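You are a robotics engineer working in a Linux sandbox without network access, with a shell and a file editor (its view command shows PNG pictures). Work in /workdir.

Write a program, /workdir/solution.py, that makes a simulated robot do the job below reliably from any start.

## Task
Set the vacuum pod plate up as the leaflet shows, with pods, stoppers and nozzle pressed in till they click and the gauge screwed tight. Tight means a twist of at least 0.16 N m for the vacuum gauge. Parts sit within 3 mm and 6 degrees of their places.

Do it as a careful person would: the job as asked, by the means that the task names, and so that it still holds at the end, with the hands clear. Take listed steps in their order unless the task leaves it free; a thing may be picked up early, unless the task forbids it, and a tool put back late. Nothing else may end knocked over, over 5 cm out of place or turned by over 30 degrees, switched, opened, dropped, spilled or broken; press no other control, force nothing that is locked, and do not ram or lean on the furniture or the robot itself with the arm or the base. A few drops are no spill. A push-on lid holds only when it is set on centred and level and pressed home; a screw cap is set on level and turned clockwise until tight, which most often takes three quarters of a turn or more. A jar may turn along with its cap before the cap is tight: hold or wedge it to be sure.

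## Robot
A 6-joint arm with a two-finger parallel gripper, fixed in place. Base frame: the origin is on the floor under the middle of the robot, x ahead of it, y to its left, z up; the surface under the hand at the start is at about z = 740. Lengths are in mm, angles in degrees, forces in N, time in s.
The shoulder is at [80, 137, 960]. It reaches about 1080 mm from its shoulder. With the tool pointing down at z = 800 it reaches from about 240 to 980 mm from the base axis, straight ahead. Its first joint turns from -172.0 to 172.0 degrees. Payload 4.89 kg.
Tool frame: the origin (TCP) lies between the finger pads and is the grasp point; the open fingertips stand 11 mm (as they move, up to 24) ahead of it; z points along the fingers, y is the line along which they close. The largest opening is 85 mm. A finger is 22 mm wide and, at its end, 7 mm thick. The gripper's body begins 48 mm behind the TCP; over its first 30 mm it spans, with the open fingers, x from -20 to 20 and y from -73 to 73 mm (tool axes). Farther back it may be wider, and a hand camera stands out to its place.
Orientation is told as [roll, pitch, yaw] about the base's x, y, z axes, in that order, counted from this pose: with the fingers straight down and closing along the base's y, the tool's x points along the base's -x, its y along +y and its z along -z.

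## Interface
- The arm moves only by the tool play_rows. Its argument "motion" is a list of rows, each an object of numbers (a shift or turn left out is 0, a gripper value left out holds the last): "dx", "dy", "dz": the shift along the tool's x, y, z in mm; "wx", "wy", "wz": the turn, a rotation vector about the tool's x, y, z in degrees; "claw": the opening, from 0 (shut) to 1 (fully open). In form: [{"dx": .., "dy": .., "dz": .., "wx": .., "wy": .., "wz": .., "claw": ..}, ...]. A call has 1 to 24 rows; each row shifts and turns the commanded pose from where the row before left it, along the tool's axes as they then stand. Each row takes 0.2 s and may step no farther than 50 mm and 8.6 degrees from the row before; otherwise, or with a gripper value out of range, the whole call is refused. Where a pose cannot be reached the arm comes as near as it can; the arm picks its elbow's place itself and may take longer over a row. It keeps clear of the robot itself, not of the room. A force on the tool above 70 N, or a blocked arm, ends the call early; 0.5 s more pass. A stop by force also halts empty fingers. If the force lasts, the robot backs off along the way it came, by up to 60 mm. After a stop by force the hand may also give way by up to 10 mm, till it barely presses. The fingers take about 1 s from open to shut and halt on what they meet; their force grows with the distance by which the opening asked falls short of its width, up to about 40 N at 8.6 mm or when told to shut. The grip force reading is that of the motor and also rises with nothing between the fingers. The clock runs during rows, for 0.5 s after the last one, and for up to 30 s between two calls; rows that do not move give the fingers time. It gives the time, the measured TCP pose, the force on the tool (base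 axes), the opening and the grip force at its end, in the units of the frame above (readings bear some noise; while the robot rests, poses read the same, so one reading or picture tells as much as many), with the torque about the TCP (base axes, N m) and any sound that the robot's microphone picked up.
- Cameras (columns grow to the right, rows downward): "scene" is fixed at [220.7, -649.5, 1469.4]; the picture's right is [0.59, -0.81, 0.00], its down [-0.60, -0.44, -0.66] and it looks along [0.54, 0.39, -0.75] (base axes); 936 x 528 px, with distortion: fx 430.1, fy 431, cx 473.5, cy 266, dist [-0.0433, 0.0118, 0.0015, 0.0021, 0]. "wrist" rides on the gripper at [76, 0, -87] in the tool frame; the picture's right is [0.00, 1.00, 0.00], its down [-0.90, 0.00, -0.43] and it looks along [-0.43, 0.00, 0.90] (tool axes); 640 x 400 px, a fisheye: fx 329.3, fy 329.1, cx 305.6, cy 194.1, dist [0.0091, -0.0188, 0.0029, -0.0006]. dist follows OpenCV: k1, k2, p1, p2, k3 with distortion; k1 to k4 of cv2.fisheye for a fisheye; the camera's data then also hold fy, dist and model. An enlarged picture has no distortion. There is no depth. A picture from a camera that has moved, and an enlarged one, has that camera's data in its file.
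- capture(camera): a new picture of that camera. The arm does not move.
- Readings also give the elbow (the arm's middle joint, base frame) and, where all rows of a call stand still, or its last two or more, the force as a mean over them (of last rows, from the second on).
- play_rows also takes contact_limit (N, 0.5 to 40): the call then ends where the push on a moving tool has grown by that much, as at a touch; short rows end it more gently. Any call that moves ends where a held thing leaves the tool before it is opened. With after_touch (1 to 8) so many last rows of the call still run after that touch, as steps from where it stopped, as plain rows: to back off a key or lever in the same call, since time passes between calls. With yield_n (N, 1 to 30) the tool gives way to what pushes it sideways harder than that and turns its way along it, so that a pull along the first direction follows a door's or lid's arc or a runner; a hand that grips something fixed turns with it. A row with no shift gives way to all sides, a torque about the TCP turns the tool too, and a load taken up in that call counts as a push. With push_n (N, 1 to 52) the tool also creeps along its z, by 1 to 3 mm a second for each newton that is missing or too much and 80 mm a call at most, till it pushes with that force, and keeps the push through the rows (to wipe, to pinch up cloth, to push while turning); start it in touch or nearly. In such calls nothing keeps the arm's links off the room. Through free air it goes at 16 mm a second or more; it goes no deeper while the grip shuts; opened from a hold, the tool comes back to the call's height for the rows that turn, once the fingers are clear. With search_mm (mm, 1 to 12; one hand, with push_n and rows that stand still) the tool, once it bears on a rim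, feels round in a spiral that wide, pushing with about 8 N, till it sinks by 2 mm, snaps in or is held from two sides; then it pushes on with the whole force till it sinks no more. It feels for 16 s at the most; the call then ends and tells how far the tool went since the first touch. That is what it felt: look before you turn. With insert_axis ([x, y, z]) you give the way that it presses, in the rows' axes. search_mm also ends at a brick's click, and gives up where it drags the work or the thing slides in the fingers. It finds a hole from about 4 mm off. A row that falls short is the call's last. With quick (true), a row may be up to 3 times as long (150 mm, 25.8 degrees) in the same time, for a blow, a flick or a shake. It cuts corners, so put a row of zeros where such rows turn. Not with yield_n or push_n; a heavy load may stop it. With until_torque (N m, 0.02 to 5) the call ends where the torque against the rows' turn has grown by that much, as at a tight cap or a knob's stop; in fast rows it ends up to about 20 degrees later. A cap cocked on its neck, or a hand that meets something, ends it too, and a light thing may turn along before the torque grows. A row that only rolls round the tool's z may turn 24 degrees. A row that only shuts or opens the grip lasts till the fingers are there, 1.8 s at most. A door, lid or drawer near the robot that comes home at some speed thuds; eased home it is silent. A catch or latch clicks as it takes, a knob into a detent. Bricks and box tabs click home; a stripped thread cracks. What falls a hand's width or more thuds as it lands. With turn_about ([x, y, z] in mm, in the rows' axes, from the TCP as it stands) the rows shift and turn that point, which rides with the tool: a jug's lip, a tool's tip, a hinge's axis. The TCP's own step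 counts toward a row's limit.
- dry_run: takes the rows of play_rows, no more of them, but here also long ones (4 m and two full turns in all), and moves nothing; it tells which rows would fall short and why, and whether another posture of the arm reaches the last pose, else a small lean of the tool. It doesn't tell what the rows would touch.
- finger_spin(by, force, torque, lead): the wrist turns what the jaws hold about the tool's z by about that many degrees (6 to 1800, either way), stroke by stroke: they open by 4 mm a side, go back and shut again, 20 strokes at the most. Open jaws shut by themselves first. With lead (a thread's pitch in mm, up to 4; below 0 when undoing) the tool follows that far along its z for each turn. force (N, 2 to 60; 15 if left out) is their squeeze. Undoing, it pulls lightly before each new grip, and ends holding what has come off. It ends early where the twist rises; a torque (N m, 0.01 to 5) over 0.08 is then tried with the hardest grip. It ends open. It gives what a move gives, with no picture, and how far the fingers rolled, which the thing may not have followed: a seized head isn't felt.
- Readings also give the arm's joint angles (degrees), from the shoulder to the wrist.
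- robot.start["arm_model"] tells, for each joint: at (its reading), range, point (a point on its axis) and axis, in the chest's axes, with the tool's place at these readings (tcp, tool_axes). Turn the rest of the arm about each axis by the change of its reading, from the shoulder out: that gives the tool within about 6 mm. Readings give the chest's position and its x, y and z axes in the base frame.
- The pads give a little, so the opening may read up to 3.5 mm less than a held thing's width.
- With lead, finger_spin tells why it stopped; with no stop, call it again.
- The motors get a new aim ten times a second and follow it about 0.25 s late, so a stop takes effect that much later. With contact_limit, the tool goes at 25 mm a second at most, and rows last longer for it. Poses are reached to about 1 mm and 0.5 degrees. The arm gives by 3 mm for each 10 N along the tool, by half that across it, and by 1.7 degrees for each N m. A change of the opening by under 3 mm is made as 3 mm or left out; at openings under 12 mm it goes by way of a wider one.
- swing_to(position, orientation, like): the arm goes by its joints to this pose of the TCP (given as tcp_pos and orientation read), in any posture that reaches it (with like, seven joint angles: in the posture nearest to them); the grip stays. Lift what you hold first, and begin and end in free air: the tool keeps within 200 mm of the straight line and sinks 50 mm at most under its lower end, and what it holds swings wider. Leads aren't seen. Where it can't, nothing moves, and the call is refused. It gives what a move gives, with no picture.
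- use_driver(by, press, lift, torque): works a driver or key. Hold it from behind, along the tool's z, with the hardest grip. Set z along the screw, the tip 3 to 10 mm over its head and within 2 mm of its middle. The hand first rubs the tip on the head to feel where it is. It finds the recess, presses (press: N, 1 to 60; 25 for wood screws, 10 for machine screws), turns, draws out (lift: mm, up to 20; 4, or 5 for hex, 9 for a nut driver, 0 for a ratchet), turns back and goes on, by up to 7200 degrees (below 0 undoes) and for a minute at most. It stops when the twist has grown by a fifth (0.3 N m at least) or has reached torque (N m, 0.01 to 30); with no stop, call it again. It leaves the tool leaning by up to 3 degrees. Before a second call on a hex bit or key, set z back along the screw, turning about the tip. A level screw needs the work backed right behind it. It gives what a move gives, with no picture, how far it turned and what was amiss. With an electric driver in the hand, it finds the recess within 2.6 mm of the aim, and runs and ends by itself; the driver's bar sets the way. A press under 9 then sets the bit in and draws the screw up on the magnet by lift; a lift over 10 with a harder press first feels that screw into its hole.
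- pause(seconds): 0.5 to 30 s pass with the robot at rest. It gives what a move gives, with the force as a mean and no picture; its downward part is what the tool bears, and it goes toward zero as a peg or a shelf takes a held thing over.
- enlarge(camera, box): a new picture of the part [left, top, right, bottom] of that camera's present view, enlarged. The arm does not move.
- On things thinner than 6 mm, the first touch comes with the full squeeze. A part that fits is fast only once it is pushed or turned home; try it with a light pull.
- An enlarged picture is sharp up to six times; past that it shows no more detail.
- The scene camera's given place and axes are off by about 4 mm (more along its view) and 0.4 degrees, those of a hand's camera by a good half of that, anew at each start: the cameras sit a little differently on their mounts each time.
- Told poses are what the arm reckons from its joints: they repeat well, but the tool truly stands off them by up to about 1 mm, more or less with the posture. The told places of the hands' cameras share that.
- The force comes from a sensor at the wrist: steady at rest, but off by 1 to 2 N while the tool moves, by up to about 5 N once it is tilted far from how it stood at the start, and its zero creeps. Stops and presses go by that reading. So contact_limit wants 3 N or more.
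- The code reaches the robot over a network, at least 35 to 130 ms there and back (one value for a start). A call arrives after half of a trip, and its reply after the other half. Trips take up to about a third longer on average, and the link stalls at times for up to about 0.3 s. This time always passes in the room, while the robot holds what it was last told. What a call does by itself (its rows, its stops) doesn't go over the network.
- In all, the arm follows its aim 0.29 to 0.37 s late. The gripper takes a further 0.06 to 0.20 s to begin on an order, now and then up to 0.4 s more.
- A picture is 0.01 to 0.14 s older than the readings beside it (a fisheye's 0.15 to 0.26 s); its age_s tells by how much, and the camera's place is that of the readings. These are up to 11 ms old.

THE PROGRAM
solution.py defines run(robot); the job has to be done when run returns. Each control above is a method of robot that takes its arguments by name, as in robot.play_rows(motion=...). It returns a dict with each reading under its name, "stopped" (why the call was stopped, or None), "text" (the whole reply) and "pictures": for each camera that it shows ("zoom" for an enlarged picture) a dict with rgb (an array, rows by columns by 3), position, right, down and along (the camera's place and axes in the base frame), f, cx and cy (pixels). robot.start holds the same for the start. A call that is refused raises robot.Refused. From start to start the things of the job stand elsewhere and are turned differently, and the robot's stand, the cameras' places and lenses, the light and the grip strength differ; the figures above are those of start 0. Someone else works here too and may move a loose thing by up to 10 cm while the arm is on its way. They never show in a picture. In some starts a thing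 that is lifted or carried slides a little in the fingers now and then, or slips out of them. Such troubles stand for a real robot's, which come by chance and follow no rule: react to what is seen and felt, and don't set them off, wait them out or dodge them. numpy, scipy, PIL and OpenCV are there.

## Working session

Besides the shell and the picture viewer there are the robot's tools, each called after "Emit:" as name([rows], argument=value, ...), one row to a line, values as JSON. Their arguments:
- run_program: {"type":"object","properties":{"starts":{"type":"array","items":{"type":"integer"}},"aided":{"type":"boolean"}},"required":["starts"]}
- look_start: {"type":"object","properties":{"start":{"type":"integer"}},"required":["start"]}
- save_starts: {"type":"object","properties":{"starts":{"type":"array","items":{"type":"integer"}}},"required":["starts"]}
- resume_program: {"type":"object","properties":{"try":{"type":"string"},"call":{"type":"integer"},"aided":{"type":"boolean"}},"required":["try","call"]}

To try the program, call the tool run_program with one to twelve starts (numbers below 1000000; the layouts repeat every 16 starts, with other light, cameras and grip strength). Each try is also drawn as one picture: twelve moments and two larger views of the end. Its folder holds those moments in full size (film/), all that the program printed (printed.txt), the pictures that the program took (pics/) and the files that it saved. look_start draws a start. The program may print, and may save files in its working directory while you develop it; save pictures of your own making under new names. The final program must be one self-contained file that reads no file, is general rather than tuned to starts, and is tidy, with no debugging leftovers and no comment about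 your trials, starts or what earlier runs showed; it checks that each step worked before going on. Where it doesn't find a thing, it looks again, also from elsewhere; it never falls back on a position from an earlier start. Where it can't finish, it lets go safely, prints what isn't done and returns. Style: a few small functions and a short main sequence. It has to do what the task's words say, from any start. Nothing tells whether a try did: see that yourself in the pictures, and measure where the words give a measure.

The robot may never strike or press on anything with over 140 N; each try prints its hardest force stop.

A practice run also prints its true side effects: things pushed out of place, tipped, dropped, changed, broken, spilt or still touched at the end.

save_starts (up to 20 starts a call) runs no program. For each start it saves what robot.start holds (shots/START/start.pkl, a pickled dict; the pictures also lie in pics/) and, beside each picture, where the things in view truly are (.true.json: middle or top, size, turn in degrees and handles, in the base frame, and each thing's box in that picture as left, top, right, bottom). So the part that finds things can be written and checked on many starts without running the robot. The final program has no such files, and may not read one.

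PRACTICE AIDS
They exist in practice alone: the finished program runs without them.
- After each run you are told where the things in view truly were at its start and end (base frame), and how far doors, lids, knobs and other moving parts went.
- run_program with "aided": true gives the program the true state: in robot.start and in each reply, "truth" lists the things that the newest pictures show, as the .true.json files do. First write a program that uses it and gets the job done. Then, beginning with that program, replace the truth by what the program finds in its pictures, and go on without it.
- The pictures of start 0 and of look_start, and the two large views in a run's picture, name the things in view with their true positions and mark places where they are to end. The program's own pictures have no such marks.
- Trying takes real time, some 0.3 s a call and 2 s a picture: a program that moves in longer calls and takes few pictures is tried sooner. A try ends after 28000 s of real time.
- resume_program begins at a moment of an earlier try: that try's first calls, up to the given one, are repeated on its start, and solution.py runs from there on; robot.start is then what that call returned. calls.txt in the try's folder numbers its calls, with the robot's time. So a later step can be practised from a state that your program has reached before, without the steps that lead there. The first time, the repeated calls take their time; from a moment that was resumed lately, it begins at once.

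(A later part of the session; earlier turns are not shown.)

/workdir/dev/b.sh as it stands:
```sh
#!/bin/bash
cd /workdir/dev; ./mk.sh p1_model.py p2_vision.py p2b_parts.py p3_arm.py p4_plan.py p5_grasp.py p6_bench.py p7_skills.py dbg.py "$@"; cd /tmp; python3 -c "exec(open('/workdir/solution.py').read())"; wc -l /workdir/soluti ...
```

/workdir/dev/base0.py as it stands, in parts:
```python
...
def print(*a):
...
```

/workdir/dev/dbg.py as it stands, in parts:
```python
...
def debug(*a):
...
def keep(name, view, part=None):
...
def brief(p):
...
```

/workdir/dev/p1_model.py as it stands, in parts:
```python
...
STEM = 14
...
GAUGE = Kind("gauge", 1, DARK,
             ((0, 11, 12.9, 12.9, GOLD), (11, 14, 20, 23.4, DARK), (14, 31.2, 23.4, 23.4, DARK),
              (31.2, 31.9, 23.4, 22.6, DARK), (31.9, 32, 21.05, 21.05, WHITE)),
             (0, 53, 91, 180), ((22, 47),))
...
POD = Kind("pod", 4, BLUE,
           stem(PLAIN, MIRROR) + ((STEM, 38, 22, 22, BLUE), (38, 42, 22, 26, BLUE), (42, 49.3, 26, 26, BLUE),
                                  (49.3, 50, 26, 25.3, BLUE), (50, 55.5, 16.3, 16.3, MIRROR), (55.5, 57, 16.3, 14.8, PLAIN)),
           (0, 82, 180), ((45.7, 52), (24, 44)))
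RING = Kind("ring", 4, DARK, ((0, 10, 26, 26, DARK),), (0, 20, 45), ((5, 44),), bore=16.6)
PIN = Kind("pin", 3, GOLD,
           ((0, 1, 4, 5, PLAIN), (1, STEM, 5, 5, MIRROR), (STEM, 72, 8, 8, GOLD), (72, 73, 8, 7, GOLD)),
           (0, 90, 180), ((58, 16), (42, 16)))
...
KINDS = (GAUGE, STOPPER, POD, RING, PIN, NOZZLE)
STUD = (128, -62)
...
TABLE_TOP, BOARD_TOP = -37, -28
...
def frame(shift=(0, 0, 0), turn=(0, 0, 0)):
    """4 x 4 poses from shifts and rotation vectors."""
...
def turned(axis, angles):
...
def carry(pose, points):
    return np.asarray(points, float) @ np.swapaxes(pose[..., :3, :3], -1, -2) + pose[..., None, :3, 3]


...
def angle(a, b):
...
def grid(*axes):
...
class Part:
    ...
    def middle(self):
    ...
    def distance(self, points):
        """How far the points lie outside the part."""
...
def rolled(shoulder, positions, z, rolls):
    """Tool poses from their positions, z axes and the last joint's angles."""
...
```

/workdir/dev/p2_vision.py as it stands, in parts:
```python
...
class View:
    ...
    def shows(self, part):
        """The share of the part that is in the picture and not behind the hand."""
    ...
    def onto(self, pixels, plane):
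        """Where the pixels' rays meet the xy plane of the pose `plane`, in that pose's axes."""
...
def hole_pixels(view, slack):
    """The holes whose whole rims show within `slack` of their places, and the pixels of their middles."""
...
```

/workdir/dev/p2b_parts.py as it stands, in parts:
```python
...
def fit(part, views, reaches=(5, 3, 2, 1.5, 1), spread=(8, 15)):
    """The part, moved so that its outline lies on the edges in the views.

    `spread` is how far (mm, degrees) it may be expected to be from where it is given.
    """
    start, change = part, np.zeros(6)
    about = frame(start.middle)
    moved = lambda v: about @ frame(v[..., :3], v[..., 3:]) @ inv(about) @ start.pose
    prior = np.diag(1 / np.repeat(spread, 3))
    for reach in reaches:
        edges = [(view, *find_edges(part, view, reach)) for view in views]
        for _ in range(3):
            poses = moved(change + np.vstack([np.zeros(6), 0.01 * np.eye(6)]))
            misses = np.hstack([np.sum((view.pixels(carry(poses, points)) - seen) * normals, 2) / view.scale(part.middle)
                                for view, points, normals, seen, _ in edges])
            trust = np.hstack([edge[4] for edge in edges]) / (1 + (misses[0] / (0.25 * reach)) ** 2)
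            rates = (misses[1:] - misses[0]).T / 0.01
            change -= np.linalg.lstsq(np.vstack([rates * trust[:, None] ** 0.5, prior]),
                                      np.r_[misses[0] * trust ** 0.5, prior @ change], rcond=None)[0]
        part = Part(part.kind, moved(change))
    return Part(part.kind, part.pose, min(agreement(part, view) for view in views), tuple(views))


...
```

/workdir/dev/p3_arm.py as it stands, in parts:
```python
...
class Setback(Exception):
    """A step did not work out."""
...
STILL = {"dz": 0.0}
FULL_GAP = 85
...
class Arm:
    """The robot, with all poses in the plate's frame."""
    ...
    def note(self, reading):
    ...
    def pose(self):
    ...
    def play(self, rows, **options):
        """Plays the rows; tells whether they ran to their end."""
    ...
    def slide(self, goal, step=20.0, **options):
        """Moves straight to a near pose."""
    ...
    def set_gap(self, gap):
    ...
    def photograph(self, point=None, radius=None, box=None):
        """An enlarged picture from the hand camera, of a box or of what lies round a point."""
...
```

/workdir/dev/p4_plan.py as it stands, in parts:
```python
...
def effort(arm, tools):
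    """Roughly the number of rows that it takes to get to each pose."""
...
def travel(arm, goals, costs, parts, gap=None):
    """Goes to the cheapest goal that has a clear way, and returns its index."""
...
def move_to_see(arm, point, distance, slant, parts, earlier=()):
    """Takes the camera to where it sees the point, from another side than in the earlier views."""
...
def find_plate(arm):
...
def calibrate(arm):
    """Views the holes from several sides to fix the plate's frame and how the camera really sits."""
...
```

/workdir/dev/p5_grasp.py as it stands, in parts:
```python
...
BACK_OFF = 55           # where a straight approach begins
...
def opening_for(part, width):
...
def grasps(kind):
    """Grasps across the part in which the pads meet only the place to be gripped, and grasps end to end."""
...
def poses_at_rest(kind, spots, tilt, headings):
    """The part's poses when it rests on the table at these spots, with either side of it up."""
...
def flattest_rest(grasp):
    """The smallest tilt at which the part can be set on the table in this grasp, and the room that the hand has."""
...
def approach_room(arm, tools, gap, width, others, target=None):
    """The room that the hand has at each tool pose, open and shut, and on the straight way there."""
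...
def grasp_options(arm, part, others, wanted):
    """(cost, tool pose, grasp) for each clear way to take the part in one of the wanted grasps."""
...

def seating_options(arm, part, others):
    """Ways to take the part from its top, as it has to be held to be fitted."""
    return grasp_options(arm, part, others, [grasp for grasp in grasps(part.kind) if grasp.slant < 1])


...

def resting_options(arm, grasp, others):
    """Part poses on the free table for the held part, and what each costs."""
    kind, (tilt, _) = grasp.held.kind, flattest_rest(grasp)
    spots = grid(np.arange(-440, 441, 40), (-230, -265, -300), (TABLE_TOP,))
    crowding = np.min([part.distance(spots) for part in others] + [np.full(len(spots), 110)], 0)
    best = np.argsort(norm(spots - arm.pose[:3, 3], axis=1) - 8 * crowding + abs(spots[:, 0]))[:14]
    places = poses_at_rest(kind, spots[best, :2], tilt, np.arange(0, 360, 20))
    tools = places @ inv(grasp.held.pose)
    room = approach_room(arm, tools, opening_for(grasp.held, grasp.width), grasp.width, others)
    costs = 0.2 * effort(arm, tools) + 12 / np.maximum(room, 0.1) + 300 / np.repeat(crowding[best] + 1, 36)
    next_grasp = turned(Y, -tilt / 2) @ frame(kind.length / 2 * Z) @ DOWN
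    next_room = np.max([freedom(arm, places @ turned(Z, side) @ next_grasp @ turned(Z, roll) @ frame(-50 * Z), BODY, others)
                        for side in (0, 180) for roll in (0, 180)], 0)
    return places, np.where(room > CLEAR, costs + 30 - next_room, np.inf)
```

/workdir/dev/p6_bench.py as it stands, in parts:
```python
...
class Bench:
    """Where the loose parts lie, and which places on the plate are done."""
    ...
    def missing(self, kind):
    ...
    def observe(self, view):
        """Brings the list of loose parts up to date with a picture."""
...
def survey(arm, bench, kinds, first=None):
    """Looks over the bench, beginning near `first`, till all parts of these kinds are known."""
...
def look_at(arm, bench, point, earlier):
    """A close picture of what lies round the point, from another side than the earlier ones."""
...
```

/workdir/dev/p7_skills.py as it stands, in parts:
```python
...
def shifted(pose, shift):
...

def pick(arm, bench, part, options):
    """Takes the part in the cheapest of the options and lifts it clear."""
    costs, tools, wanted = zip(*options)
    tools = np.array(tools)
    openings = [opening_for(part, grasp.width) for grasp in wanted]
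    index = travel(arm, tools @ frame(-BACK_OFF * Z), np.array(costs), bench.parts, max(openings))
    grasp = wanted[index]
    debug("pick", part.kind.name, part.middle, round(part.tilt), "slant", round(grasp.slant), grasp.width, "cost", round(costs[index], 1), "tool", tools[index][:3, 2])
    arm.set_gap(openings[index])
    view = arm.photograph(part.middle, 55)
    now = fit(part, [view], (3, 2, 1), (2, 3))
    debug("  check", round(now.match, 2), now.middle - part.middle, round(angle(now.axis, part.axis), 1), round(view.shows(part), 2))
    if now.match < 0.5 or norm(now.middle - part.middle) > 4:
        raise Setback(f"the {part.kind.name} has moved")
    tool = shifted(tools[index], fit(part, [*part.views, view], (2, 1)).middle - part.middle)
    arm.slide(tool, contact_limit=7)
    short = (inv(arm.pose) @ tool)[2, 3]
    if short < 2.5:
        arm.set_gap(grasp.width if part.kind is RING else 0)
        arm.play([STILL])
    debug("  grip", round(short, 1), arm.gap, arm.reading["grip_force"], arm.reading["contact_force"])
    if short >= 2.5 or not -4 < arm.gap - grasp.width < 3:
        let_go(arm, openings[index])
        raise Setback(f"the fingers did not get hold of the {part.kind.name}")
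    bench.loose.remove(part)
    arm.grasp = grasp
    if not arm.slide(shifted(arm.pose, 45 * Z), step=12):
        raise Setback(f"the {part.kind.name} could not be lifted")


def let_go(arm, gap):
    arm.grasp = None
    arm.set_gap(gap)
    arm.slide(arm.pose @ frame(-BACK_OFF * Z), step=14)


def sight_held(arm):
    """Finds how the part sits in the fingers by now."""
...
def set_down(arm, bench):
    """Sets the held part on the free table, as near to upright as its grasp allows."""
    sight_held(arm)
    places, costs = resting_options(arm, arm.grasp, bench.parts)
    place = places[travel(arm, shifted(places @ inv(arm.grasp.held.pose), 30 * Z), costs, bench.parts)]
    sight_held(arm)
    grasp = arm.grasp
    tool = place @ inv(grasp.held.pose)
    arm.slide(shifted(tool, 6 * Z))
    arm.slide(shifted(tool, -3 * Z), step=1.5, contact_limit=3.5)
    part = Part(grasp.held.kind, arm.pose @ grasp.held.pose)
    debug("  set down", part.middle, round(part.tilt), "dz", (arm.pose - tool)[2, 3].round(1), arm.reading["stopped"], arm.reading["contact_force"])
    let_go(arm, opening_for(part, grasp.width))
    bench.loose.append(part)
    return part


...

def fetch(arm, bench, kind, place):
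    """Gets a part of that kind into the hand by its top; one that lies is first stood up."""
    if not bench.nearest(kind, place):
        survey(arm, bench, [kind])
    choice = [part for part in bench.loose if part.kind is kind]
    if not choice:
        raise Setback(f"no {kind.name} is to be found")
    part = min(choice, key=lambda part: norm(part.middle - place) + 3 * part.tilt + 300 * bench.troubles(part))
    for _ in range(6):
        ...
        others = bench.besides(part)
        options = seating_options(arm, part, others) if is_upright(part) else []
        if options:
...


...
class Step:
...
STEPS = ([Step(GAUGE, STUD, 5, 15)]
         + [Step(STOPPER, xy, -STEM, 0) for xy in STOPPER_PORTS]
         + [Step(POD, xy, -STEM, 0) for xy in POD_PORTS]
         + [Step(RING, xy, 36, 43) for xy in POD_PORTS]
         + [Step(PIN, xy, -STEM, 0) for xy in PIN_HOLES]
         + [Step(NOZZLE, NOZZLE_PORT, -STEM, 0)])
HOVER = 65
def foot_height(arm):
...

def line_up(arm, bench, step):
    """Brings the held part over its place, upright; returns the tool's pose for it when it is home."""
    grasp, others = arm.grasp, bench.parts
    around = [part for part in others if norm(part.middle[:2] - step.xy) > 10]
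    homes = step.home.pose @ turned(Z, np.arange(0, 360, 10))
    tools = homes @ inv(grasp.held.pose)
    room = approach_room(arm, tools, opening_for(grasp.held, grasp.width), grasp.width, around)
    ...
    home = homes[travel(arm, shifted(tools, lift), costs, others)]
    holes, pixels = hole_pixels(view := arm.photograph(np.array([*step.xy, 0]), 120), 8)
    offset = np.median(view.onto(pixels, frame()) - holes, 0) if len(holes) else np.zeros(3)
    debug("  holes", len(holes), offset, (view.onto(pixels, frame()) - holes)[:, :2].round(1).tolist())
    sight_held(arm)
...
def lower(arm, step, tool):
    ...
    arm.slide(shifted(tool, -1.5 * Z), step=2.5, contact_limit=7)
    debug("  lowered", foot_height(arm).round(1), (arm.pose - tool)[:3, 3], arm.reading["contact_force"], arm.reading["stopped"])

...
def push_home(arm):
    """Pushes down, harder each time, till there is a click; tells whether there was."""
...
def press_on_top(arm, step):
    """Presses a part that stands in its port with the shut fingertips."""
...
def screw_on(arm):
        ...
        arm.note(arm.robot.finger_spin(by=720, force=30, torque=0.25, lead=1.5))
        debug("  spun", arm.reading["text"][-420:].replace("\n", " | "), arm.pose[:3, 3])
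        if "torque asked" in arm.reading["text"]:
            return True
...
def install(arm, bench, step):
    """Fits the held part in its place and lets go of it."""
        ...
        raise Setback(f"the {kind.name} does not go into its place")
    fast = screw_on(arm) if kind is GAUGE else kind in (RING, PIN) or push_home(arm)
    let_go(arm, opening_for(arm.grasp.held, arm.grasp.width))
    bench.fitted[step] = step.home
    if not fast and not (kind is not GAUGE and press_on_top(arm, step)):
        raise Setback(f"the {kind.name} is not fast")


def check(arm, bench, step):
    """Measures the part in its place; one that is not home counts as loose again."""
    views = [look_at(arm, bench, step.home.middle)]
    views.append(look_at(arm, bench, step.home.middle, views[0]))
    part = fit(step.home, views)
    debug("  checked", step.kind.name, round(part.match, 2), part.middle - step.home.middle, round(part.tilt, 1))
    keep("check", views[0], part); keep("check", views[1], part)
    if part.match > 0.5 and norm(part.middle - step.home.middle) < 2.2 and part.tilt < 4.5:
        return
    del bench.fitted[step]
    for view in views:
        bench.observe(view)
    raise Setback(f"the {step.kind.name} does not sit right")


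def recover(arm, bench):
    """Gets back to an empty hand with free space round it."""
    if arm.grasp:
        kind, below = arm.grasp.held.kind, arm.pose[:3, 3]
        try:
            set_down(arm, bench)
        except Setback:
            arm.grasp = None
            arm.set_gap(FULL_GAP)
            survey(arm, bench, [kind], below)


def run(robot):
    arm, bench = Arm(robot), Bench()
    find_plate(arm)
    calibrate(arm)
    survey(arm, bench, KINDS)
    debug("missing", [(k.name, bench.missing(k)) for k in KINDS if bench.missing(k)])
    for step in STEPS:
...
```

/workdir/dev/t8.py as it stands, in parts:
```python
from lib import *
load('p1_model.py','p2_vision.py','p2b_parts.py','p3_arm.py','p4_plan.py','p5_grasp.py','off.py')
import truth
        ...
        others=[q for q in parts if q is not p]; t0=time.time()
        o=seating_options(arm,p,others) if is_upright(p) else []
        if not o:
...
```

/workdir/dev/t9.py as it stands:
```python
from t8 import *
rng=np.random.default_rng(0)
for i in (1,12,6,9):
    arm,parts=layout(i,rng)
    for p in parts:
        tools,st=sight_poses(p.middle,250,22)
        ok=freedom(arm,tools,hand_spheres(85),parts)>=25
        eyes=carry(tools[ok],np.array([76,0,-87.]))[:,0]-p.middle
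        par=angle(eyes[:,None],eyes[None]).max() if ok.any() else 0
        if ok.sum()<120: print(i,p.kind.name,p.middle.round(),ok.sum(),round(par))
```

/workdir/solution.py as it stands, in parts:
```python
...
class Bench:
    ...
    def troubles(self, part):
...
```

```bash
cd /workdir/dev; python3 - <<'E'
def sub(f,a,b,n=1):
    s=open(f).read(); assert s.count(a)>=1,(f,a); open(f,'w').write(s.replace(a,b) if n==0 else s.replace(a,b,n))
sub('p1_model.py','return np.asarray(points, float) @ np.swapaxes','return np.atleast_2d(points) @ np.swapaxes')
sub('p5_grasp.py','''def seating_options(arm, part, others):
    """Ways to take the part from its top, as it has to be held to be fitted."""
    return grasp_options(arm, part, others, [grasp for grasp in grasps(part.kind) if grasp.slant < 1])
''','''def homing_options(arm, grasp, home, others):
    """The part's poses in its place, turned every way, and what each costs in this grasp."""
    homes = home.pose @ turned(Z, np.arange(0, 360, 10))
    tools = homes @ inv(grasp.held.pose)
    around = [part for part in others if norm(part.middle[:2] - home.middle[:2]) > 10]
    room = approach_room(arm, tools, opening_for(home, grasp.width), grasp.width, around)
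    return homes, np.where(room > 0, 0.15 * effort(arm, tools) + 30 / np.maximum(room, 0.1), np.inf)


def seating_options(arm, part, others, home):
    """Ways to take the part from its top so that it can be fitted in its place."""
    return grasp_options(arm, part, others, [grasp for grasp in grasps(part.kind) if grasp.slant < 1
                                             and np.isfinite(homing_options(arm, grasp, home, others)[1]).any()])
''')
sub('p2b_parts.py','''    return Part(part.kind, part.pose, min(agreement''','''    if part.kind is RING and part.tilt > 90:
        part = Part(RING, part.pose @ frame(RING.length * Z, 180 * Y))
    return Part(part.kind, part.pose, min(agreement''')
s=open('p7_skills.py').read()
a=s.index('def pick('); b=s.index('def let_go(')
s=s[:a]+'''def pick(arm, bench, part, options):
    """Takes the part in the cheapest of the options and lifts it clear."""
    costs, tools, wanted = zip(*options)
    tools, costs = np.array(tools), np.array(costs)
    for mishap in bench.mishaps:
        costs += 15 * (norm(tools[:, :3, 3] - mishap[:3, 3], axis=1) < 8) * (angle(tools[:, :3, 0], mishap[:3, 0]) < 25)
    openings = [opening_for(part, grasp.width) for grasp in wanted]
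    index = travel(arm, tools @ frame(-BACK_OFF * Z), costs, bench.parts, max(openings))
    grasp = wanted[index]
    debug("pick", brief(part), "slant", round(grasp.slant), grasp.width, "cost", round(costs[index], 1), "tool", tools[index][:3, 2], "y", tools[index][:3, 1])
    arm.set_gap(openings[index])
    view = arm.photograph(part.middle, 55)
    now = fit(part, [view], (3, 2, 1), (2, 3))
    debug("  check", round(now.match, 2), now.middle - part.middle, round(angle(now.axis, part.axis), 1), round(view.shows(part), 2))
    keep("pick", view, now)
    bench.mishaps.append(tools[index])
    if now.match < 0.5 or norm(now.middle - part.middle) > 4:
        raise Setback(f"the {part.kind.name} has moved")
    tool = shifted(tools[index], fit(part, [*part.views, view], (2, 1)).middle - part.middle)
    arm.slide(tool, contact_limit=7)
    short = (inv(arm.pose) @ tool)[2, 3]
    if short < 2.5:
        arm.set_gap(grasp.width if part.kind is RING else 0)
        arm.play([STILL])
    debug("  grip", round(short, 1), arm.gap, arm.reading["grip_force"], arm.reading["contact_force"])
    if short >= 2.5 or not -4 < arm.gap - grasp.width < 3:
        let_go(arm, openings[index])
        raise Setback(f"the fingers did not get hold of the {part.kind.name}")
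    bench.loose.remove(part)
    arm.grasp = grasp
    if part.kind is GAUGE and norm(part.middle[:2] - STUD) < 8:
        arm.note(arm.robot.finger_spin(by=-1800, force=40, lead=-1.5))
    if not arm.slide(shifted(arm.pose, 45 * Z), step=12):
        raise Setback(f"the {part.kind.name} could not be lifted ({arm.reading['stopped']})")


'''+s[b:]
s=s.replace('''def fetch(arm, bench, kind, place):
    """Gets a part of that kind into the hand by its top; one that lies is first stood up."""
    if not''','''def fetch(arm, bench, home):
    """Gets a part for that place into the hand by its top; one that lies is first stood up."""
    kind, place = home.kind, home.middle
    if not''').replace(" + 3 * part.tilt + 300 * bench.troubles(part))"," + 3 * part.tilt)").replace("seating_options(arm, part, others) if","seating_options(arm, part, others, home) if")
a=s.index('def line_up('); b=s.index('    holes, pixels = hole_pixels(view :=')
s=s[:a]+'''def line_up(arm, bench, step):
    """Brings the held part over its place, upright; returns the tool's pose for it when it is home."""
    homes, costs = homing_options(arm, arm.grasp, step.home, bench.parts)
    lift = (step.entry - step.foot + HOVER) * Z
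    home = homes[travel(arm, shifted(homes @ inv(arm.grasp.held.pose), lift), costs, bench.parts)]
'''+s[b:]
s=s.replace('''debug("  holes", len(holes), offset, (view.onto(pixels, frame()) - holes)[:, :2].round(1).tolist())''','''debug("  holes", len(holes), offset)''')
s=s.replace('''arm.reading["contact_force"], arm.reading["stopped"])''','''arm.reading["contact_force"], str(arm.reading["stopped"])[:40])''').replace('''(arm.pose - tool)[2, 3].round(1), arm.reading["stopped"],''','''(arm.pose - tool)[2, 3].round(1), str(arm.reading["stopped"])[:40],''')
s=s.replace('''arm.reading["text"][-420:].replace("\\n", " | "), arm.pose[:3, 3])''','''arm.reading["text"][:200].replace("\\n", " | "), foot_height(arm).round(1))''')
a=s.index('    fast = screw_on(arm)')
s=s[:a]+'''    fast = screw_on(arm) if kind is GAUGE else kind in (RING, PIN) or push_home(arm)
    let_go(arm, opening_for(step.home, arm.grasp.width))
    if not fast and (kind is GAUGE or not press_on_top(arm, step)):
        bench.loose.append(step.home)
        raise Setback(f"the {kind.name} is not fast")
    bench.fitted[step] = step.home


def check(arm, bench, step):
    """Measures the part in its place; one that is not home counts as loose again."""
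    home, views = step.home, []
    for _ in range(4):
        views.append(look_at(arm, bench, home.middle, views))
        if len(views) > 1:
            part = fit(home, views[-2:])
            debug("  checked", step.kind.name, round(part.match, 2), part.middle - home.middle, round(part.tilt, 1))
            keep("check", views[-1], part)
            if part.match > 0.5 and norm(part.middle - home.middle) < 2.2 and part.tilt < 4.5:
                return
    del bench.fitted[step]
    for view in views:
        bench.observe(view)
    raise Setback(f"the {step.kind.name} does not sit right")


def put_anywhere(arm, bench):
    """Lowers whatever the fingers hold onto a free spot of the table, by touch."""
    spots = free_spots(arm, bench.parts)[0]
    tools = frame(spots + 90 * Z) @ rolled(arm.shoulder, np.zeros(3), -Z, 0)
    travel(arm, tools, np.arange(len(tools)), bench.parts)
    arm.slide(shifted(arm.pose, -80 * Z), step=4, contact_limit=4)
    bench.loose.append(Part(arm.grasp.held.kind, arm.pose @ arm.grasp.held.pose))
    let_go(arm, FULL_GAP)


def recover(arm, bench):
    """Gets back to an empty hand; a part that has left the fingers is looked for."""
    if not arm.grasp:
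        return
    kind, point = arm.grasp.held.kind, arm.pose[:3, 3]
    arm.play([STILL] * 5)
    debug("recover", arm.gap, arm.reading["grip_force"])
    try:
        set_down(arm, bench)
    except Setback:
        if kind is not RING and arm.gap > 6:
            return put_anywhere(arm, bench)
        arm.grasp = None
        arm.slide(shifted(arm.pose, max(120 - point[2], 0) * Z), contact_limit=10)
        survey(arm, bench, [kind], point)


def carry_out(arm, bench, step):
    """Does one step of the leaflet, trying again after setbacks."""
    for _ in range(8):
        try:
            debug("STEP", step.kind.name, step.xy)
            if step not in bench.fitted:
                fetch(arm, bench, step.home)
                install(arm, bench, step)
            return check(arm, bench, step)
        except Setback as setback:
            debug("SETBACK", setback)
            print(f"{step.kind.name} at {step.xy}: {setback}")
            try:
                recover(arm, bench)
            except Setback as setback:
                debug("SETBACK in recover", setback)


def run(robot):
    arm, bench = Arm(robot), Bench()
    find_plate(arm)
    calibrate(arm)
    survey(arm, bench, KINDS)
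    debug("LOOSE", *map(brief, bench.loose))
    debug("missing", [(k.name, bench.missing(k)) for k in KINDS if bench.missing(k)])
    for step in STEPS:
        if step.kind is not RING or Step(POD, step.xy, -STEM, 0) in bench.fitted:
            carry_out(arm, bench, step)
    move_to_see(arm, np.zeros(3), 370, 10, bench.parts)
    for step in STEPS:
        if step not in bench.fitted:
            print("not done:", step.kind.name, step.xy)
'''
s=s.replace('''            print(f"{step.kind.name} at {step.xy}: {setback}")\n''','')
open('p7_skills.py','w').write(s)
sub('p5_grasp.py','''def resting_options(arm, grasp, others):
    """Part poses on the free table for the held part, and what each costs."""
    kind, (tilt, _) = grasp.held.kind, flattest_rest(grasp)
    spots = grid(np.arange(-440, 441, 40), (-230, -265, -300), (TABLE_TOP,))
    crowding = np.min([part.distance(spots) for part in others] + [np.full(len(spots), 110)], 0)
    best = np.argsort(norm(spots - arm.pose[:3, 3], axis=1) - 8 * crowding + abs(spots[:, 0]))[:14]
    places = poses_at_rest(kind, spots[best, :2], tilt, np.arange(0, 360, 20))
''','''def free_spots(arm, others):
    """Roomy spots on the table near the hand, and how far each is from the next part."""
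    spots = grid(np.arange(-440, 441, 40), (-230, -265, -300), (TABLE_TOP,))
    space = np.min([part.distance(spots) for part in others] + [np.full(len(spots), 110)], 0)
    best = np.argsort(norm(spots - arm.pose[:3, 3], axis=1) - 8 * space + abs(spots[:, 0]))[:14]
    return spots[best], space[best]


def resting_options(arm, grasp, others):
    """Part poses on the free table for the held part, and what each costs."""
    kind, (tilt, _) = grasp.held.kind, flattest_rest(grasp)
    if tilt == np.inf:
        raise Setback(f"the {kind.name} cannot be set down as it is held")
    spots, space = free_spots(arm, others)
    places = poses_at_rest(kind, spots[:, :2], tilt, np.arange(0, 360, 20))
''')
sub('p5_grasp.py','np.repeat(crowding[best] + 1, 36)','np.repeat(space + 1, 36)')
sub('p7_skills.py','''    tools = frame(spots + 90 * Z) @ rolled(arm.shoulder, np.zeros(3), -Z, 0)
''','''    tools = rolled(arm.shoulder, spots + 90 * Z, np.tile(-Z, (len(spots), 1)), 0)
''')
E
sed -i 's/o=seating_options(arm,p,others) if/o=seating_options(arm,p,others,Part(k,frame((0,0,36 if k is RING else -14)))) if/' t8.py
python3 t9.py; python3 t8.py 0 | grep -v "^[a-z]" | awk '/NONE/ || /w (30|54|57|32) /'; ./b.sh
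```

```text
12 pod [-543.   43.  -13.] 77 76
6 nozzle [249. 229. -25.] 54 60
9 nozzle [264. 221. -25.] 75 71
   NONE nozzle [264.  64. -16.] t91 a153
   NONE nozzle [268.  63. -16.] t91 a-9
   NONE stopper [358.  55. -16.] t70 a154
   NONE stopper [242. 224. -25.] t70 a45
1493 /workdir/solution.py
```

Emit:
run_program(starts=[1,0,2,3,8,9])

```text
start 1: the program ran to its end; ended at 1395 s after 705 calls; force stops 0; side effects: none; picture: runs/010_start1/film.png
truly, at the start (base frame, mm): seal ring middle [494.0, -286.0, 754.0], turned -141.0 degrees; seal ring middle [505.0, -385.0, 754.0], turned -90.0 degrees; seal ring middle [590.0, -300.0, 754.0], turned -90.0 degrees; seal ring middle [658.0, -455.0, 754.0], turned -33.0 degrees; stop pin middle [565.0, 300.0, 788.0], turned -90.0 degrees; stop pin middle [565.0, 240.0, 788.0], turned -90.0 degrees; stop pin middle [565.0, 180.0, 788.0], turned -90.0 degrees; vacuum pod middle [508.0, 170.0, 777.0], turned -159.0 degrees; vacuum pod middle [725.0, 290.0, 781.0], turned -90.0 degrees; vacuum pod middle [493.0, 271.0, 777.0], turned -157.0 degrees; vacuum pod middle [725.0, 200.0, 781.0], turned -90.0 degrees; port stopper middle [564.0, -423.0, 764.0], turned 111.0 degrees; port stopper middle [649.0, -285.0, 764.0], turned -85.0 degrees; hose nozzle middle [766.0, -564.0, 752.0], turned -80.0 degrees; vacuum gauge middle [469.0, -453.0, 765.0], turned 7.0 degrees; pod plate middle [620.0, -60.0, 770.0], turned -90.0 degrees
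truly, at the end (base frame, mm): seal ring middle [494.0, -286.0, 754.0], turned -141.0 degrees; seal ring middle [505.0, -385.0, 754.0], turned -90.0 degrees; seal ring middle [590.0, -300.0, 754.0], turned -90.0 degrees; seal ring middle [658.0, -455.0, 754.0], turned -33.0 degrees; stop pin middle [602.0, 84.0, 799.0], turned -110.0 degrees; stop pin middle [709.0, -45.0, 799.0], turned -90.0 degrees; stop pin middle [709.0, 35.0, 799.0], turned -61.0 degrees; vacuum pod middle [644.0, -44.0, 793.0], turned -179.0 degrees; vacuum pod middle [559.0, -44.0, 793.0], turned -110.0 degrees; vacuum pod middle [559.0, 36.0, 793.0], turned -176.0 degrees; vacuum pod middle [644.0, 36.0, 793.0], turned -110.0 degrees; port stopper middle [559.0, -124.0, 779.0], turned 137.0 degrees; port stopper middle [644.0, -124.0, 779.0], turned -70.0 degrees; hose nozzle middle [678.0, -188.0, 791.0], turned -132.0 degrees; vacuum gauge middle [557.0, -187.0, 798.0], turned 52.0 degrees; pod plate middle [619.0, -59.0, 770.0], turned -90.0 degrees
not done: ring (-95, 25)
not done: ring (-15, 25)
not done: ring (-95, -60)
not done: ring (-15, -60)

start 0: the program ran to its end; ended at 1273 s after 663 calls; force stops 0; side effects: none; picture: runs/010_start0/film.png
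truly, at the start (base frame, mm): seal ring middle [459.0, -315.0, 752.0], turned 148.0 degrees; seal ring middle [466.0, -186.0, 754.0], turned -166.0 degrees; seal ring middle [555.0, -462.0, 753.0], turned -159.0 degrees; seal ring middle [577.0, -338.0, 754.0], turned 86.0 degrees; stop pin middle [565.0, 300.0, 788.0], turned -90.0 degrees; stop pin middle [565.0, 240.0, 788.0], turned -90.0 degrees; stop pin middle [565.0, 180.0, 788.0], turned -90.0 degrees; vacuum pod middle [472.0, 285.0, 777.0], turned 27.0 degrees; vacuum pod middle [647.0, 427.0, 768.0], turned 27.0 degrees; vacuum pod middle [433.0, -56.0, 764.0], turned -101.0 degrees; vacuum pod middle [796.0, 253.0, 764.0], turned 82.0 degrees; port stopper middle [671.0, -405.0, 761.0], turned 103.0 degrees; port stopper middle [456.0, -413.0, 755.0], turned 177.0 degrees; hose nozzle middle [642.0, -404.0, 761.0], turned 153.0 degrees; vacuum gauge middle [676.0, -350.0, 765.0], turned 178.0 degrees; pod plate middle [620.0, -60.0, 770.0], turned -90.0 degrees
truly, at the end (base frame, mm): seal ring middle [459.0, -315.0, 752.0], turned 148.0 degrees; seal ring middle [467.0, -185.0, 754.0], turned -164.0 degrees; seal ring middle [555.0, -463.0, 753.0], turned -159.0 degrees; seal ring middle [577.0, -338.0, 754.0], turned 86.0 degrees; stop pin middle [602.0, 84.0, 799.0], turned -115.0 degrees; stop pin middle [709.0, -44.0, 799.0], turned -100.0 degrees; stop pin middle [709.0, 35.0, 799.0], turned -65.0 degrees; vacuum pod middle [645.0, 36.0, 793.0], turned -3.0 degrees; vacuum pod middle [559.0, -44.0, 793.0], turned 42.0 degrees; vacuum pod middle [644.0, -44.0, 793.0], turned -12.0 degrees; vacuum pod middle [560.0, 36.0, 793.0], turned -37.0 degrees; port stopper middle [559.0, -124.0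, 779.0], turned 97.0 degrees; port stopper middle [644.0, -124.0, 779.0], turned -153.0 degrees; hose nozzle middle [678.0, -188.0, 791.0], turned 149.0 degrees; vacuum gauge middle [556.0, -187.0, 798.0], turned 178.0 degrees; pod plate middle [619.0, -59.0, 770.0], turned -90.0 degrees
not done: ring (-95, 25)
not done: ring (-15, 25)
not done: ring (-95, -60)
not done: ring (-15, -60)

start 2: the program ran to its end; ended at 1335 s after 685 calls; force stops 0; side effects: none; picture: runs/010_start2/film.png
truly, at the start (base frame, mm): seal ring middle [455.0, -165.0, 751.0], turned 179.0 degrees; seal ring middle [507.0, -267.0, 754.0], turned -96.0 degrees; seal ring middle [457.0, -409.0, 751.0], turned -91.0 degrees; seal ring middle [585.0, -349.0, 754.0], turned -105.0 degrees; stop pin middle [565.0, 350.0, 788.0], turned -90.0 degrees; stop pin middle [565.0, 290.0, 788.0], turned -90.0 degrees; stop pin middle [565.0, 230.0, 788.0], turned -90.0 degrees; vacuum pod middle [494.0, 304.0, 777.0], turned 164.0 degrees; vacuum pod middle [499.0, 384.0, 777.0], turned -119.0 degrees; vacuum pod middle [470.0, 203.0, 777.0], turned 95.0 degrees; vacuum pod middle [725.0, 250.0, 781.0], turned -90.0 degrees; port stopper middle [811.0, -296.0, 755.0], turned -34.0 degrees; port stopper middle [673.0, -299.0, 764.0], turned -166.0 degrees; hose nozzle middle [601.0, -241.0, 761.0], turned 105.0 degrees; vacuum gauge middle [667.0, -353.0, 765.0], turned 88.0 degrees; pod plate middle [620.0, -10.0, 770.0], turned -90.0 degrees
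truly, at the end (base frame, mm): seal ring middle [645.0, 85.0, 819.0], turned -133.0 degrees; seal ring middle [645.0, 5.0, 819.0], turned -95.0 degrees; seal ring middle [457.0, -409.0, 751.0], turned -91.0 degrees; seal ring middle [584.0, -350.0, 754.0], turned -109.0 degrees; stop pin middle [602.0, 133.0, 799.0], turned -109.0 degrees; stop pin middle [710.0, 5.0, 799.0], turned -93.0 degrees; stop pin middle [710.0, 86.0, 799.0], turned -76.0 degrees; vacuum pod middle [560.0, 85.0, 793.0], turned 153.0 degrees; vacuum pod middle [560.0, 5.0, 793.0], turned -149.0 degrees; vacuum pod middle [645.0, 5.0, 793.0], turned 73.0 degrees; vacuum pod middle [645.0, 85.0, 793.0], turned -100.0 degrees; port stopper middle [560.0, -75.0, 779.0], turned 108.0 degrees; port stopper middle [645.0, -75.0, 779.0], turned -153.0 degrees; hose nozzle middle [680.0, -138.0, 791.0], turned -142.0 degrees; vacuum gauge middle [558.0, -138.0, 798.0], turned 68.0 degrees; pod plate middle [620.0, -10.0, 770.0], turned -90.0 degrees
not done: ring (-95, -60)
not done: ring (-15, -60)

start 3: the program ran to its end; ended at 1530 s after 847 calls; force stops 0; side effects: none; picture: runs/010_start3/film.png
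truly, at the start (base frame, mm): seal ring middle [559.0, -365.0, 752.0], turned 105.0 degrees; seal ring middle [558.0, -469.0, 752.0], turned -13.0 degrees; seal ring middle [667.0, -399.0, 754.0], turned 89.0 degrees; seal ring middle [637.0, -566.0, 752.0], turned 57.0 degrees; stop pin middle [665.0, 200.0, 788.0], turned -90.0 degrees; stop pin middle [665.0, 140.0, 788.0], turned -90.0 degrees; stop pin middle [665.0, 80.0, 788.0], turned -90.0 degrees; vacuum pod middle [837.0, 272.0, 764.0], turned 2.0 degrees; vacuum pod middle [556.0, 114.0, 768.0], turned 59.0 degrees; vacuum pod middle [590.0, 235.0, 777.0], turned -23.0 degrees; vacuum pod middle [825.0, 100.0, 781.0], turned -90.0 degrees; port stopper middle [825.0, -400.0, 768.0], turned -90.0 degrees; port stopper middle [620.0, -497.0, 764.0], turned 146.0 degrees; hose nozzle middle [784.0, -424.0, 761.0], turned -89.0 degrees; vacuum gauge middle [698.0, -485.0, 765.0], turned -26.0 degrees; pod plate middle [720.0, -160.0, 770.0], turned -90.0 degrees
truly, at the end (base frame, mm): seal ring middle [491.0, -320.0, 745.0], turned 100.0 degrees; seal ring middle [557.0, -469.0, 752.0], turned -13.0 degrees; seal ring middle [667.0, -399.0, 754.0], turned 89.0 degrees; seal ring middle [637.0, -568.0, 752.0], turned 57.0 degrees; stop pin middle [702.0, -17.0, 799.0], turned -110.0 degrees; stop pin middle [810.0, -144.0, 799.0], turned -64.0 degrees; stop pin middle [810.0, -64.0, 799.0], turned -65.0 degrees; vacuum pod middle [660.0, -145.0, 793.0], turned -3.0 degrees; vacuum pod middle [745.0, -145.0, 793.0], turned 38.0 degrees; vacuum pod middle [660.0, -65.0, 793.0], turned -50.0 degrees; vacuum pod middle [745.0, -65.0, 793.0], turned -99.0 degrees; port stopper middle [745.0, -225.0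, 779.0], turned -85.0 degrees; port stopper middle [660.0, -225.0, 779.0], turned 170.0 degrees; hose nozzle middle [780.0, -288.0, 791.0], turned 147.0 degrees; vacuum gauge middle [658.0, -288.0, 798.0], turned 10.0 degrees; pod plate middle [720.0, -160.0, 770.0], turned -90.0 degrees
not done: ring (-95, 25)
not done: ring (-15, 25)
not done: ring (-95, -60)
not done: ring (-15, -60)

start 8: the program ran to its end; ended at 6514 s after 2767 calls; force stops 0; side effects: none; picture: runs/010_start8/film.png
truly, at the start (base frame, mm): seal ring middle [462.0, -349.0, 753.0], turned 30.0 degrees; seal ring middle [461.0, -469.0, 753.0], turned -81.0 degrees; seal ring middle [590.0, -400.0, 754.0], turned -90.0 degrees; seal ring middle [664.0, -469.0, 754.0], turned -124.0 degrees; stop pin middle [565.0, 200.0, 788.0], turned -90.0 degrees; stop pin middle [565.0, 140.0, 788.0], turned -90.0 degrees; stop pin middle [565.0, 80.0, 788.0], turned -90.0 degrees; vacuum pod middle [673.0, 276.0, 764.0], turned -5.0 degrees; vacuum pod middle [498.0, 207.0, 777.0], turned -129.0 degrees; vacuum pod middle [478.0, 57.0, 777.0], turned -151.0 degrees; vacuum pod middle [725.0, 100.0, 781.0], turned -90.0 degrees; port stopper middle [774.0, -474.0, 755.0], turned -39.0 degrees; port stopper middle [577.0, -554.0, 764.0], turned 105.0 degrees; hose nozzle middle [578.0, -505.0, 761.0], turned 40.0 degrees; vacuum gauge middle [440.0, -225.0, 760.0], turned -116.0 degrees; pod plate middle [620.0, -160.0, 770.0], turned -90.0 degrees
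truly, at the end (base frame, mm): seal ring middle [463.0, -349.0, 753.0], turned 30.0 degrees; seal ring middle [461.0, -469.0, 753.0], turned -80.0 degrees; seal ring middle [590.0, -400.0, 754.0], turned -90.0 degrees; seal ring middle [664.0, -469.0, 754.0], turned -124.0 degrees; stop pin middle [710.0, -144.0, 799.0], turned -120.0 degrees; stop pin middle [710.0, -65.0, 799.0], turned -76.0 degrees; stop pin middle [602.0, -17.0, 799.0], turned -35.0 degrees; vacuum pod middle [560.0, -145.0, 793.0], turned -56.0 degrees; vacuum pod middle [560.0, -65.0, 793.0], turned -160.0 degrees; vacuum pod middle [645.0, -145.0, 793.0], turned -171.0 degrees; vacuum pod middle [645.0, -65.0, 793.0], turned -105.0 degrees; port stopper middle [645.0, -225.0, 779.0], turned -31.0 degrees; port stopper middle [560.0, -225.0, 779.0], turned 127.0 degrees; hose nozzle middle [680.0, -288.0, 791.0], turned -179.0 degrees; vacuum gauge middle [440.0, -225.0, 760.0], turned -116.0 degrees; pod plate middle [620.0, -160.0, 770.0], turned -90.0 degrees
not done: gauge (128, -62)
not done: ring (-95, 25)
not done: ring (-15, 25)
not done: ring (-95, -60)
not done: ring (-15, -60)

start 9: the program ran to its end; ended at 1745 s after 895 calls; force stops 0; side effects: none; picture: runs/010_start9/film.png
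truly, at the start (base frame, mm): seal ring middle [546.0, -312.0, 754.0], turned -12.0 degrees; seal ring middle [497.0, -395.0, 754.0], turned -163.0 degrees; seal ring middle [463.0, -19.0, 754.0], turned 163.0 degrees; seal ring middle [621.0, -390.0, 754.0], turned -26.0 degrees; stop pin middle [565.0, 300.0, 788.0], turned -90.0 degrees; stop pin middle [565.0, 240.0, 788.0], turned -90.0 degrees; stop pin middle [565.0, 180.0, 788.0], turned -90.0 degrees; vacuum pod middle [640.0, 290.0, 781.0], turned -90.0 degrees; vacuum pod middle [744.0, 434.0, 768.0], turned 48.0 degrees; vacuum pod middle [640.0, 200.0, 781.0], turned -90.0 degrees; vacuum pod middle [514.0, 268.0, 777.0], turned -11.0 degrees; port stopper middle [647.0, -459.0, 764.0], turned 120.0 degrees; port stopper middle [605.0, -284.0, 764.0], turned -4.0 degrees; hose nozzle middle [841.0, -324.0, 752.0], turned 7.0 degrees; vacuum gauge middle [432.0, -160.0, 763.0], turned 91.0 degrees; pod plate middle [620.0, -60.0, 770.0], turned -90.0 degrees
truly, at the end (base frame, mm): seal ring middle [546.0, -312.0, 754.0], turned -12.0 degrees; seal ring middle [497.0, -395.0, 754.0], turned -163.0 degrees; seal ring middle [462.0, -19.0, 753.0], turned 164.0 degrees; seal ring middle [621.0, -390.0, 754.0], turned -26.0 degrees; stop pin middle [603.0, 83.0, 799.0], turned -128.0 degrees; stop pin middle [710.0, -45.0, 799.0], turned -116.0 degrees; stop pin middle [711.0, 35.0, 799.0], turned -102.0 degrees; vacuum pod middle [645.0, -45.0, 793.0], turned -121.0 degrees; vacuum pod middle [560.0, -45.0, 793.0], turned 14.0 degrees; vacuum pod middle [645.0, 35.0, 793.0], turned -104.0 degrees; vacuum pod middle [560.0, 35.0, 793.0], turned -41.0 degrees; port stopper middle [560.0, -125.0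, 779.0], turned 149.0 degrees; port stopper middle [645.0, -125.0, 779.0], turned 6.0 degrees; hose nozzle middle [391.0, -258.0, 767.0], turned -84.0 degrees; vacuum gauge middle [558.0, -188.0, 798.0], turned 147.0 degrees; pod plate middle [620.0, -60.0, 770.0], turned -90.0 degrees
not done: ring (-95, 25)
not done: ring (-15, 25)
not done: ring (-95, -60)
not done: ring (-15, -60)
not done: nozzle (128, 60)
```

```bash
cd /workdir/runs; for d in 010_*; do echo "== $d"; grep -E "SETBACK|missing|calibrated" $d/log.txt | cut -c1-170 | head -20; done
```

```text
== 010_start0
  16.9 calibrated [-2.53  0.3  -2.03 -0.31 -0.01 -0.01 -0.49  0.34  0.47  0.13] 5 [10, 8, 8, 10, 8] 0.16 [119.91 120.03 112.11]
  75.8 missing []
 719.6 SETBACK the fingers cannot get at the ring
 728.4 SETBACK the fingers cannot get at the ring
 737.5 SETBACK the fingers cannot get at the ring
 747.5 SETBACK the fingers cannot get at the ring
 756.1 SETBACK the fingers cannot get at the ring
 764.6 SETBACK the fingers cannot get at the ring
 772.9 SETBACK the fingers cannot get at the ring
 781.2 SETBACK the fingers cannot get at the ring
 789.4 SETBACK the fingers cannot get at the ring
 797.8 SETBACK the fingers cannot get at the ring
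 806.1 SETBACK the fingers cannot get at the ring
 815.3 SETBACK the fingers cannot get at the ring
 823.2 SETBACK the fingers cannot get at the ring
 831.6 SETBACK the fingers cannot get at the ring
 840.0 SETBACK the fingers cannot get at the ring
 848.8 SETBACK the fingers cannot get at the ring
 856.9 SETBACK the fingers cannot get at the ring
 864.6 SETBACK the fingers cannot get at the ring
== 010_start1
  17.7 calibrated [ 0.26  0.84  0.77 -0.1  -0.1   0.04 11.02 -4.35  0.58  0.11] 5 [10, 8, 8, 10, 10] 0.11 [125.42 119.2  107.17]
  75.4 missing []
 491.3 SETBACK the fingers cannot get at the ring
 498.6 SETBACK the fingers cannot get at the ring
 509.6 SETBACK the fingers cannot get at the ring
 517.0 SETBACK the fingers cannot get at the ring
 528.3 SETBACK the fingers cannot get at the ring
 536.2 SETBACK the fingers cannot get at the ring
 547.1 SETBACK the fingers cannot get at the ring
 554.2 SETBACK the fingers cannot get at the ring
 564.4 SETBACK the fingers cannot get at the ring
 571.8 SETBACK the fingers cannot get at the ring
 583.0 SETBACK the fingers cannot get at the ring
 591.1 SETBACK the fingers cannot get at the ring
 602.9 SETBACK the fingers cannot get at the ring
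 611.0 SETBACK the fingers cannot get at the ring
 622.0 SETBACK the fingers cannot get at the ring
 629.7 SETBACK the fingers cannot get at the ring
 639.9 SETBACK the fingers cannot get at the ring
 646.3 SETBACK the fingers cannot get at the ring
== 010_start2
  18.0 calibrated [-0.67  2.71 -0.83  0.28  0.05 -0.16 -1.16  1.88  0.04  0.29] 5 [10, 10, 8, 10, 9] 0.14 [114.58 112.95 101.29]
  65.5 missing []
 539.5 SETBACK the ring is not where it was
 673.0 SETBACK the fingers cannot get at the ring
 681.7 SETBACK the fingers cannot get at the ring
 687.2 SETBACK the fingers cannot get at the ring
 710.6 SETBACK the ring is not to be seen in the fingers
 782.5 SETBACK the ring is not where it was
 792.3 SETBACK the ring is not where it was
 812.6 SETBACK the ring is not where it was
 821.9 SETBACK the fingers cannot get at the ring
 831.3 SETBACK the fingers cannot get at the ring
 841.0 SETBACK the fingers cannot get at the ring
 846.3 SETBACK the fingers cannot get at the ring
 856.7 SETBACK the fingers cannot get at the ring
 862.2 SETBACK the fingers cannot get at the ring
 872.6 SETBACK the fingers cannot get at the ring
 878.2 SETBACK the fingers cannot get at the ring
 888.8 SETBACK the fingers cannot get at the ring
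1110.1 SETBACK the nozzle does not go into its place
== 010_start3
  15.3 calibrated [-0.87  1.23  0.83  0.09  0.15  0.32  0.92  1.62  0.41  0.33] 5 [10, 8, 8, 10, 9] 0.21 [116.49 121.48 120.37]
  56.1 missing []
 512.3 SETBACK the fingers cannot get at the ring
 560.7 SETBACK the fingers cannot get at the ring
 567.7 SETBACK the fingers cannot get at the ring
 579.0 SETBACK the fingers cannot get at the ring
 585.3 SETBACK the fingers cannot get at the ring
 596.0 SETBACK the fingers cannot get at the ring
 602.7 SETBACK the fingers cannot get at the ring
 614.5 SETBACK the fingers cannot get at the ring
 621.9 SETBACK the fingers cannot get at the ring
 633.4 SETBACK the fingers cannot get at the ring
 640.7 SETBACK the fingers cannot get at the ring
 651.6 SETBACK the fingers cannot get at the ring
 658.8 SETBACK the fingers cannot get at the ring
 669.7 SETBACK the fingers cannot get at the ring
 676.5 SETBACK the fingers cannot get at the ring
 687.0 SETBACK the fingers cannot get at the ring
 693.6 SETBACK the fingers cannot get at the ring
 706.8 SETBACK the fingers cannot get at the ring
== 010_start8
  15.8 calibrated [  0.59   0.61   2.28   0.08   0.15  -0.09  -0.34 -10.34   0.86  -0.04] 5 [10, 9, 8, 10, 8] 0.08 [18.84 19.65 17.38]
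 155.5 missing [('gauge', 1), ('ring', 4)]
 289.2 SETBACK no gauge is to be found
 432.6 SETBACK no gauge is to be found
 573.8 SETBACK no gauge is to be found
 712.9 SETBACK no gauge is to be found
 846.3 SETBACK no gauge is to be found
 979.0 SETBACK no gauge is to be found
1114.5 SETBACK no gauge is to be found
1252.0 SETBACK no gauge is to be found
1709.7 SETBACK no ring is to be found
1845.6 SETBACK no ring is to be found
1976.4 SETBACK no ring is to be found
2106.3 SETBACK no ring is to be found
2239.6 SETBACK no ring is to be found
2374.9 SETBACK no ring is to be found
2520.7 SETBACK no ring is to be found
2667.5 SETBACK no ring is to be found
2810.6 SETBACK no ring is to be found
2954.5 SETBACK no ring is to be found
== 010_start9
  16.8 calibrated [ 1.23  0.38  1.36  0.02  0.09  0.02 -3.6  11.89  0.32 -0.37] 5 [10, 9, 8, 10, 7] 0.15 [124.01 126.65 116.99]
  81.0 missing []
 596.2 SETBACK the fingers cannot get at the ring
 608.2 SETBACK the fingers cannot get at the ring
 617.1 SETBACK the fingers cannot get at the ring
 627.8 SETBACK the fingers cannot get at the ring
 636.4 SETBACK the fingers cannot get at the ring
 647.8 SETBACK the fingers cannot get at the ring
 658.2 SETBACK the fingers cannot get at the ring
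 670.4 SETBACK the fingers cannot get at the ring
 680.5 SETBACK the fingers cannot get at the ring
 692.0 SETBACK the fingers cannot get at the ring
 702.3 SETBACK the fingers cannot get at the ring
 714.2 SETBACK the fingers cannot get at the ring
 723.3 SETBACK the fingers cannot get at the ring
 734.2 SETBACK the fingers cannot get at the ring
 743.2 SETBACK the fingers cannot get at the ring
 752.6 SETBACK the fingers cannot get at the ring
 761.6 SETBACK the fingers cannot get at the ring
 773.2 SETBACK the fingers cannot get at the ring
```

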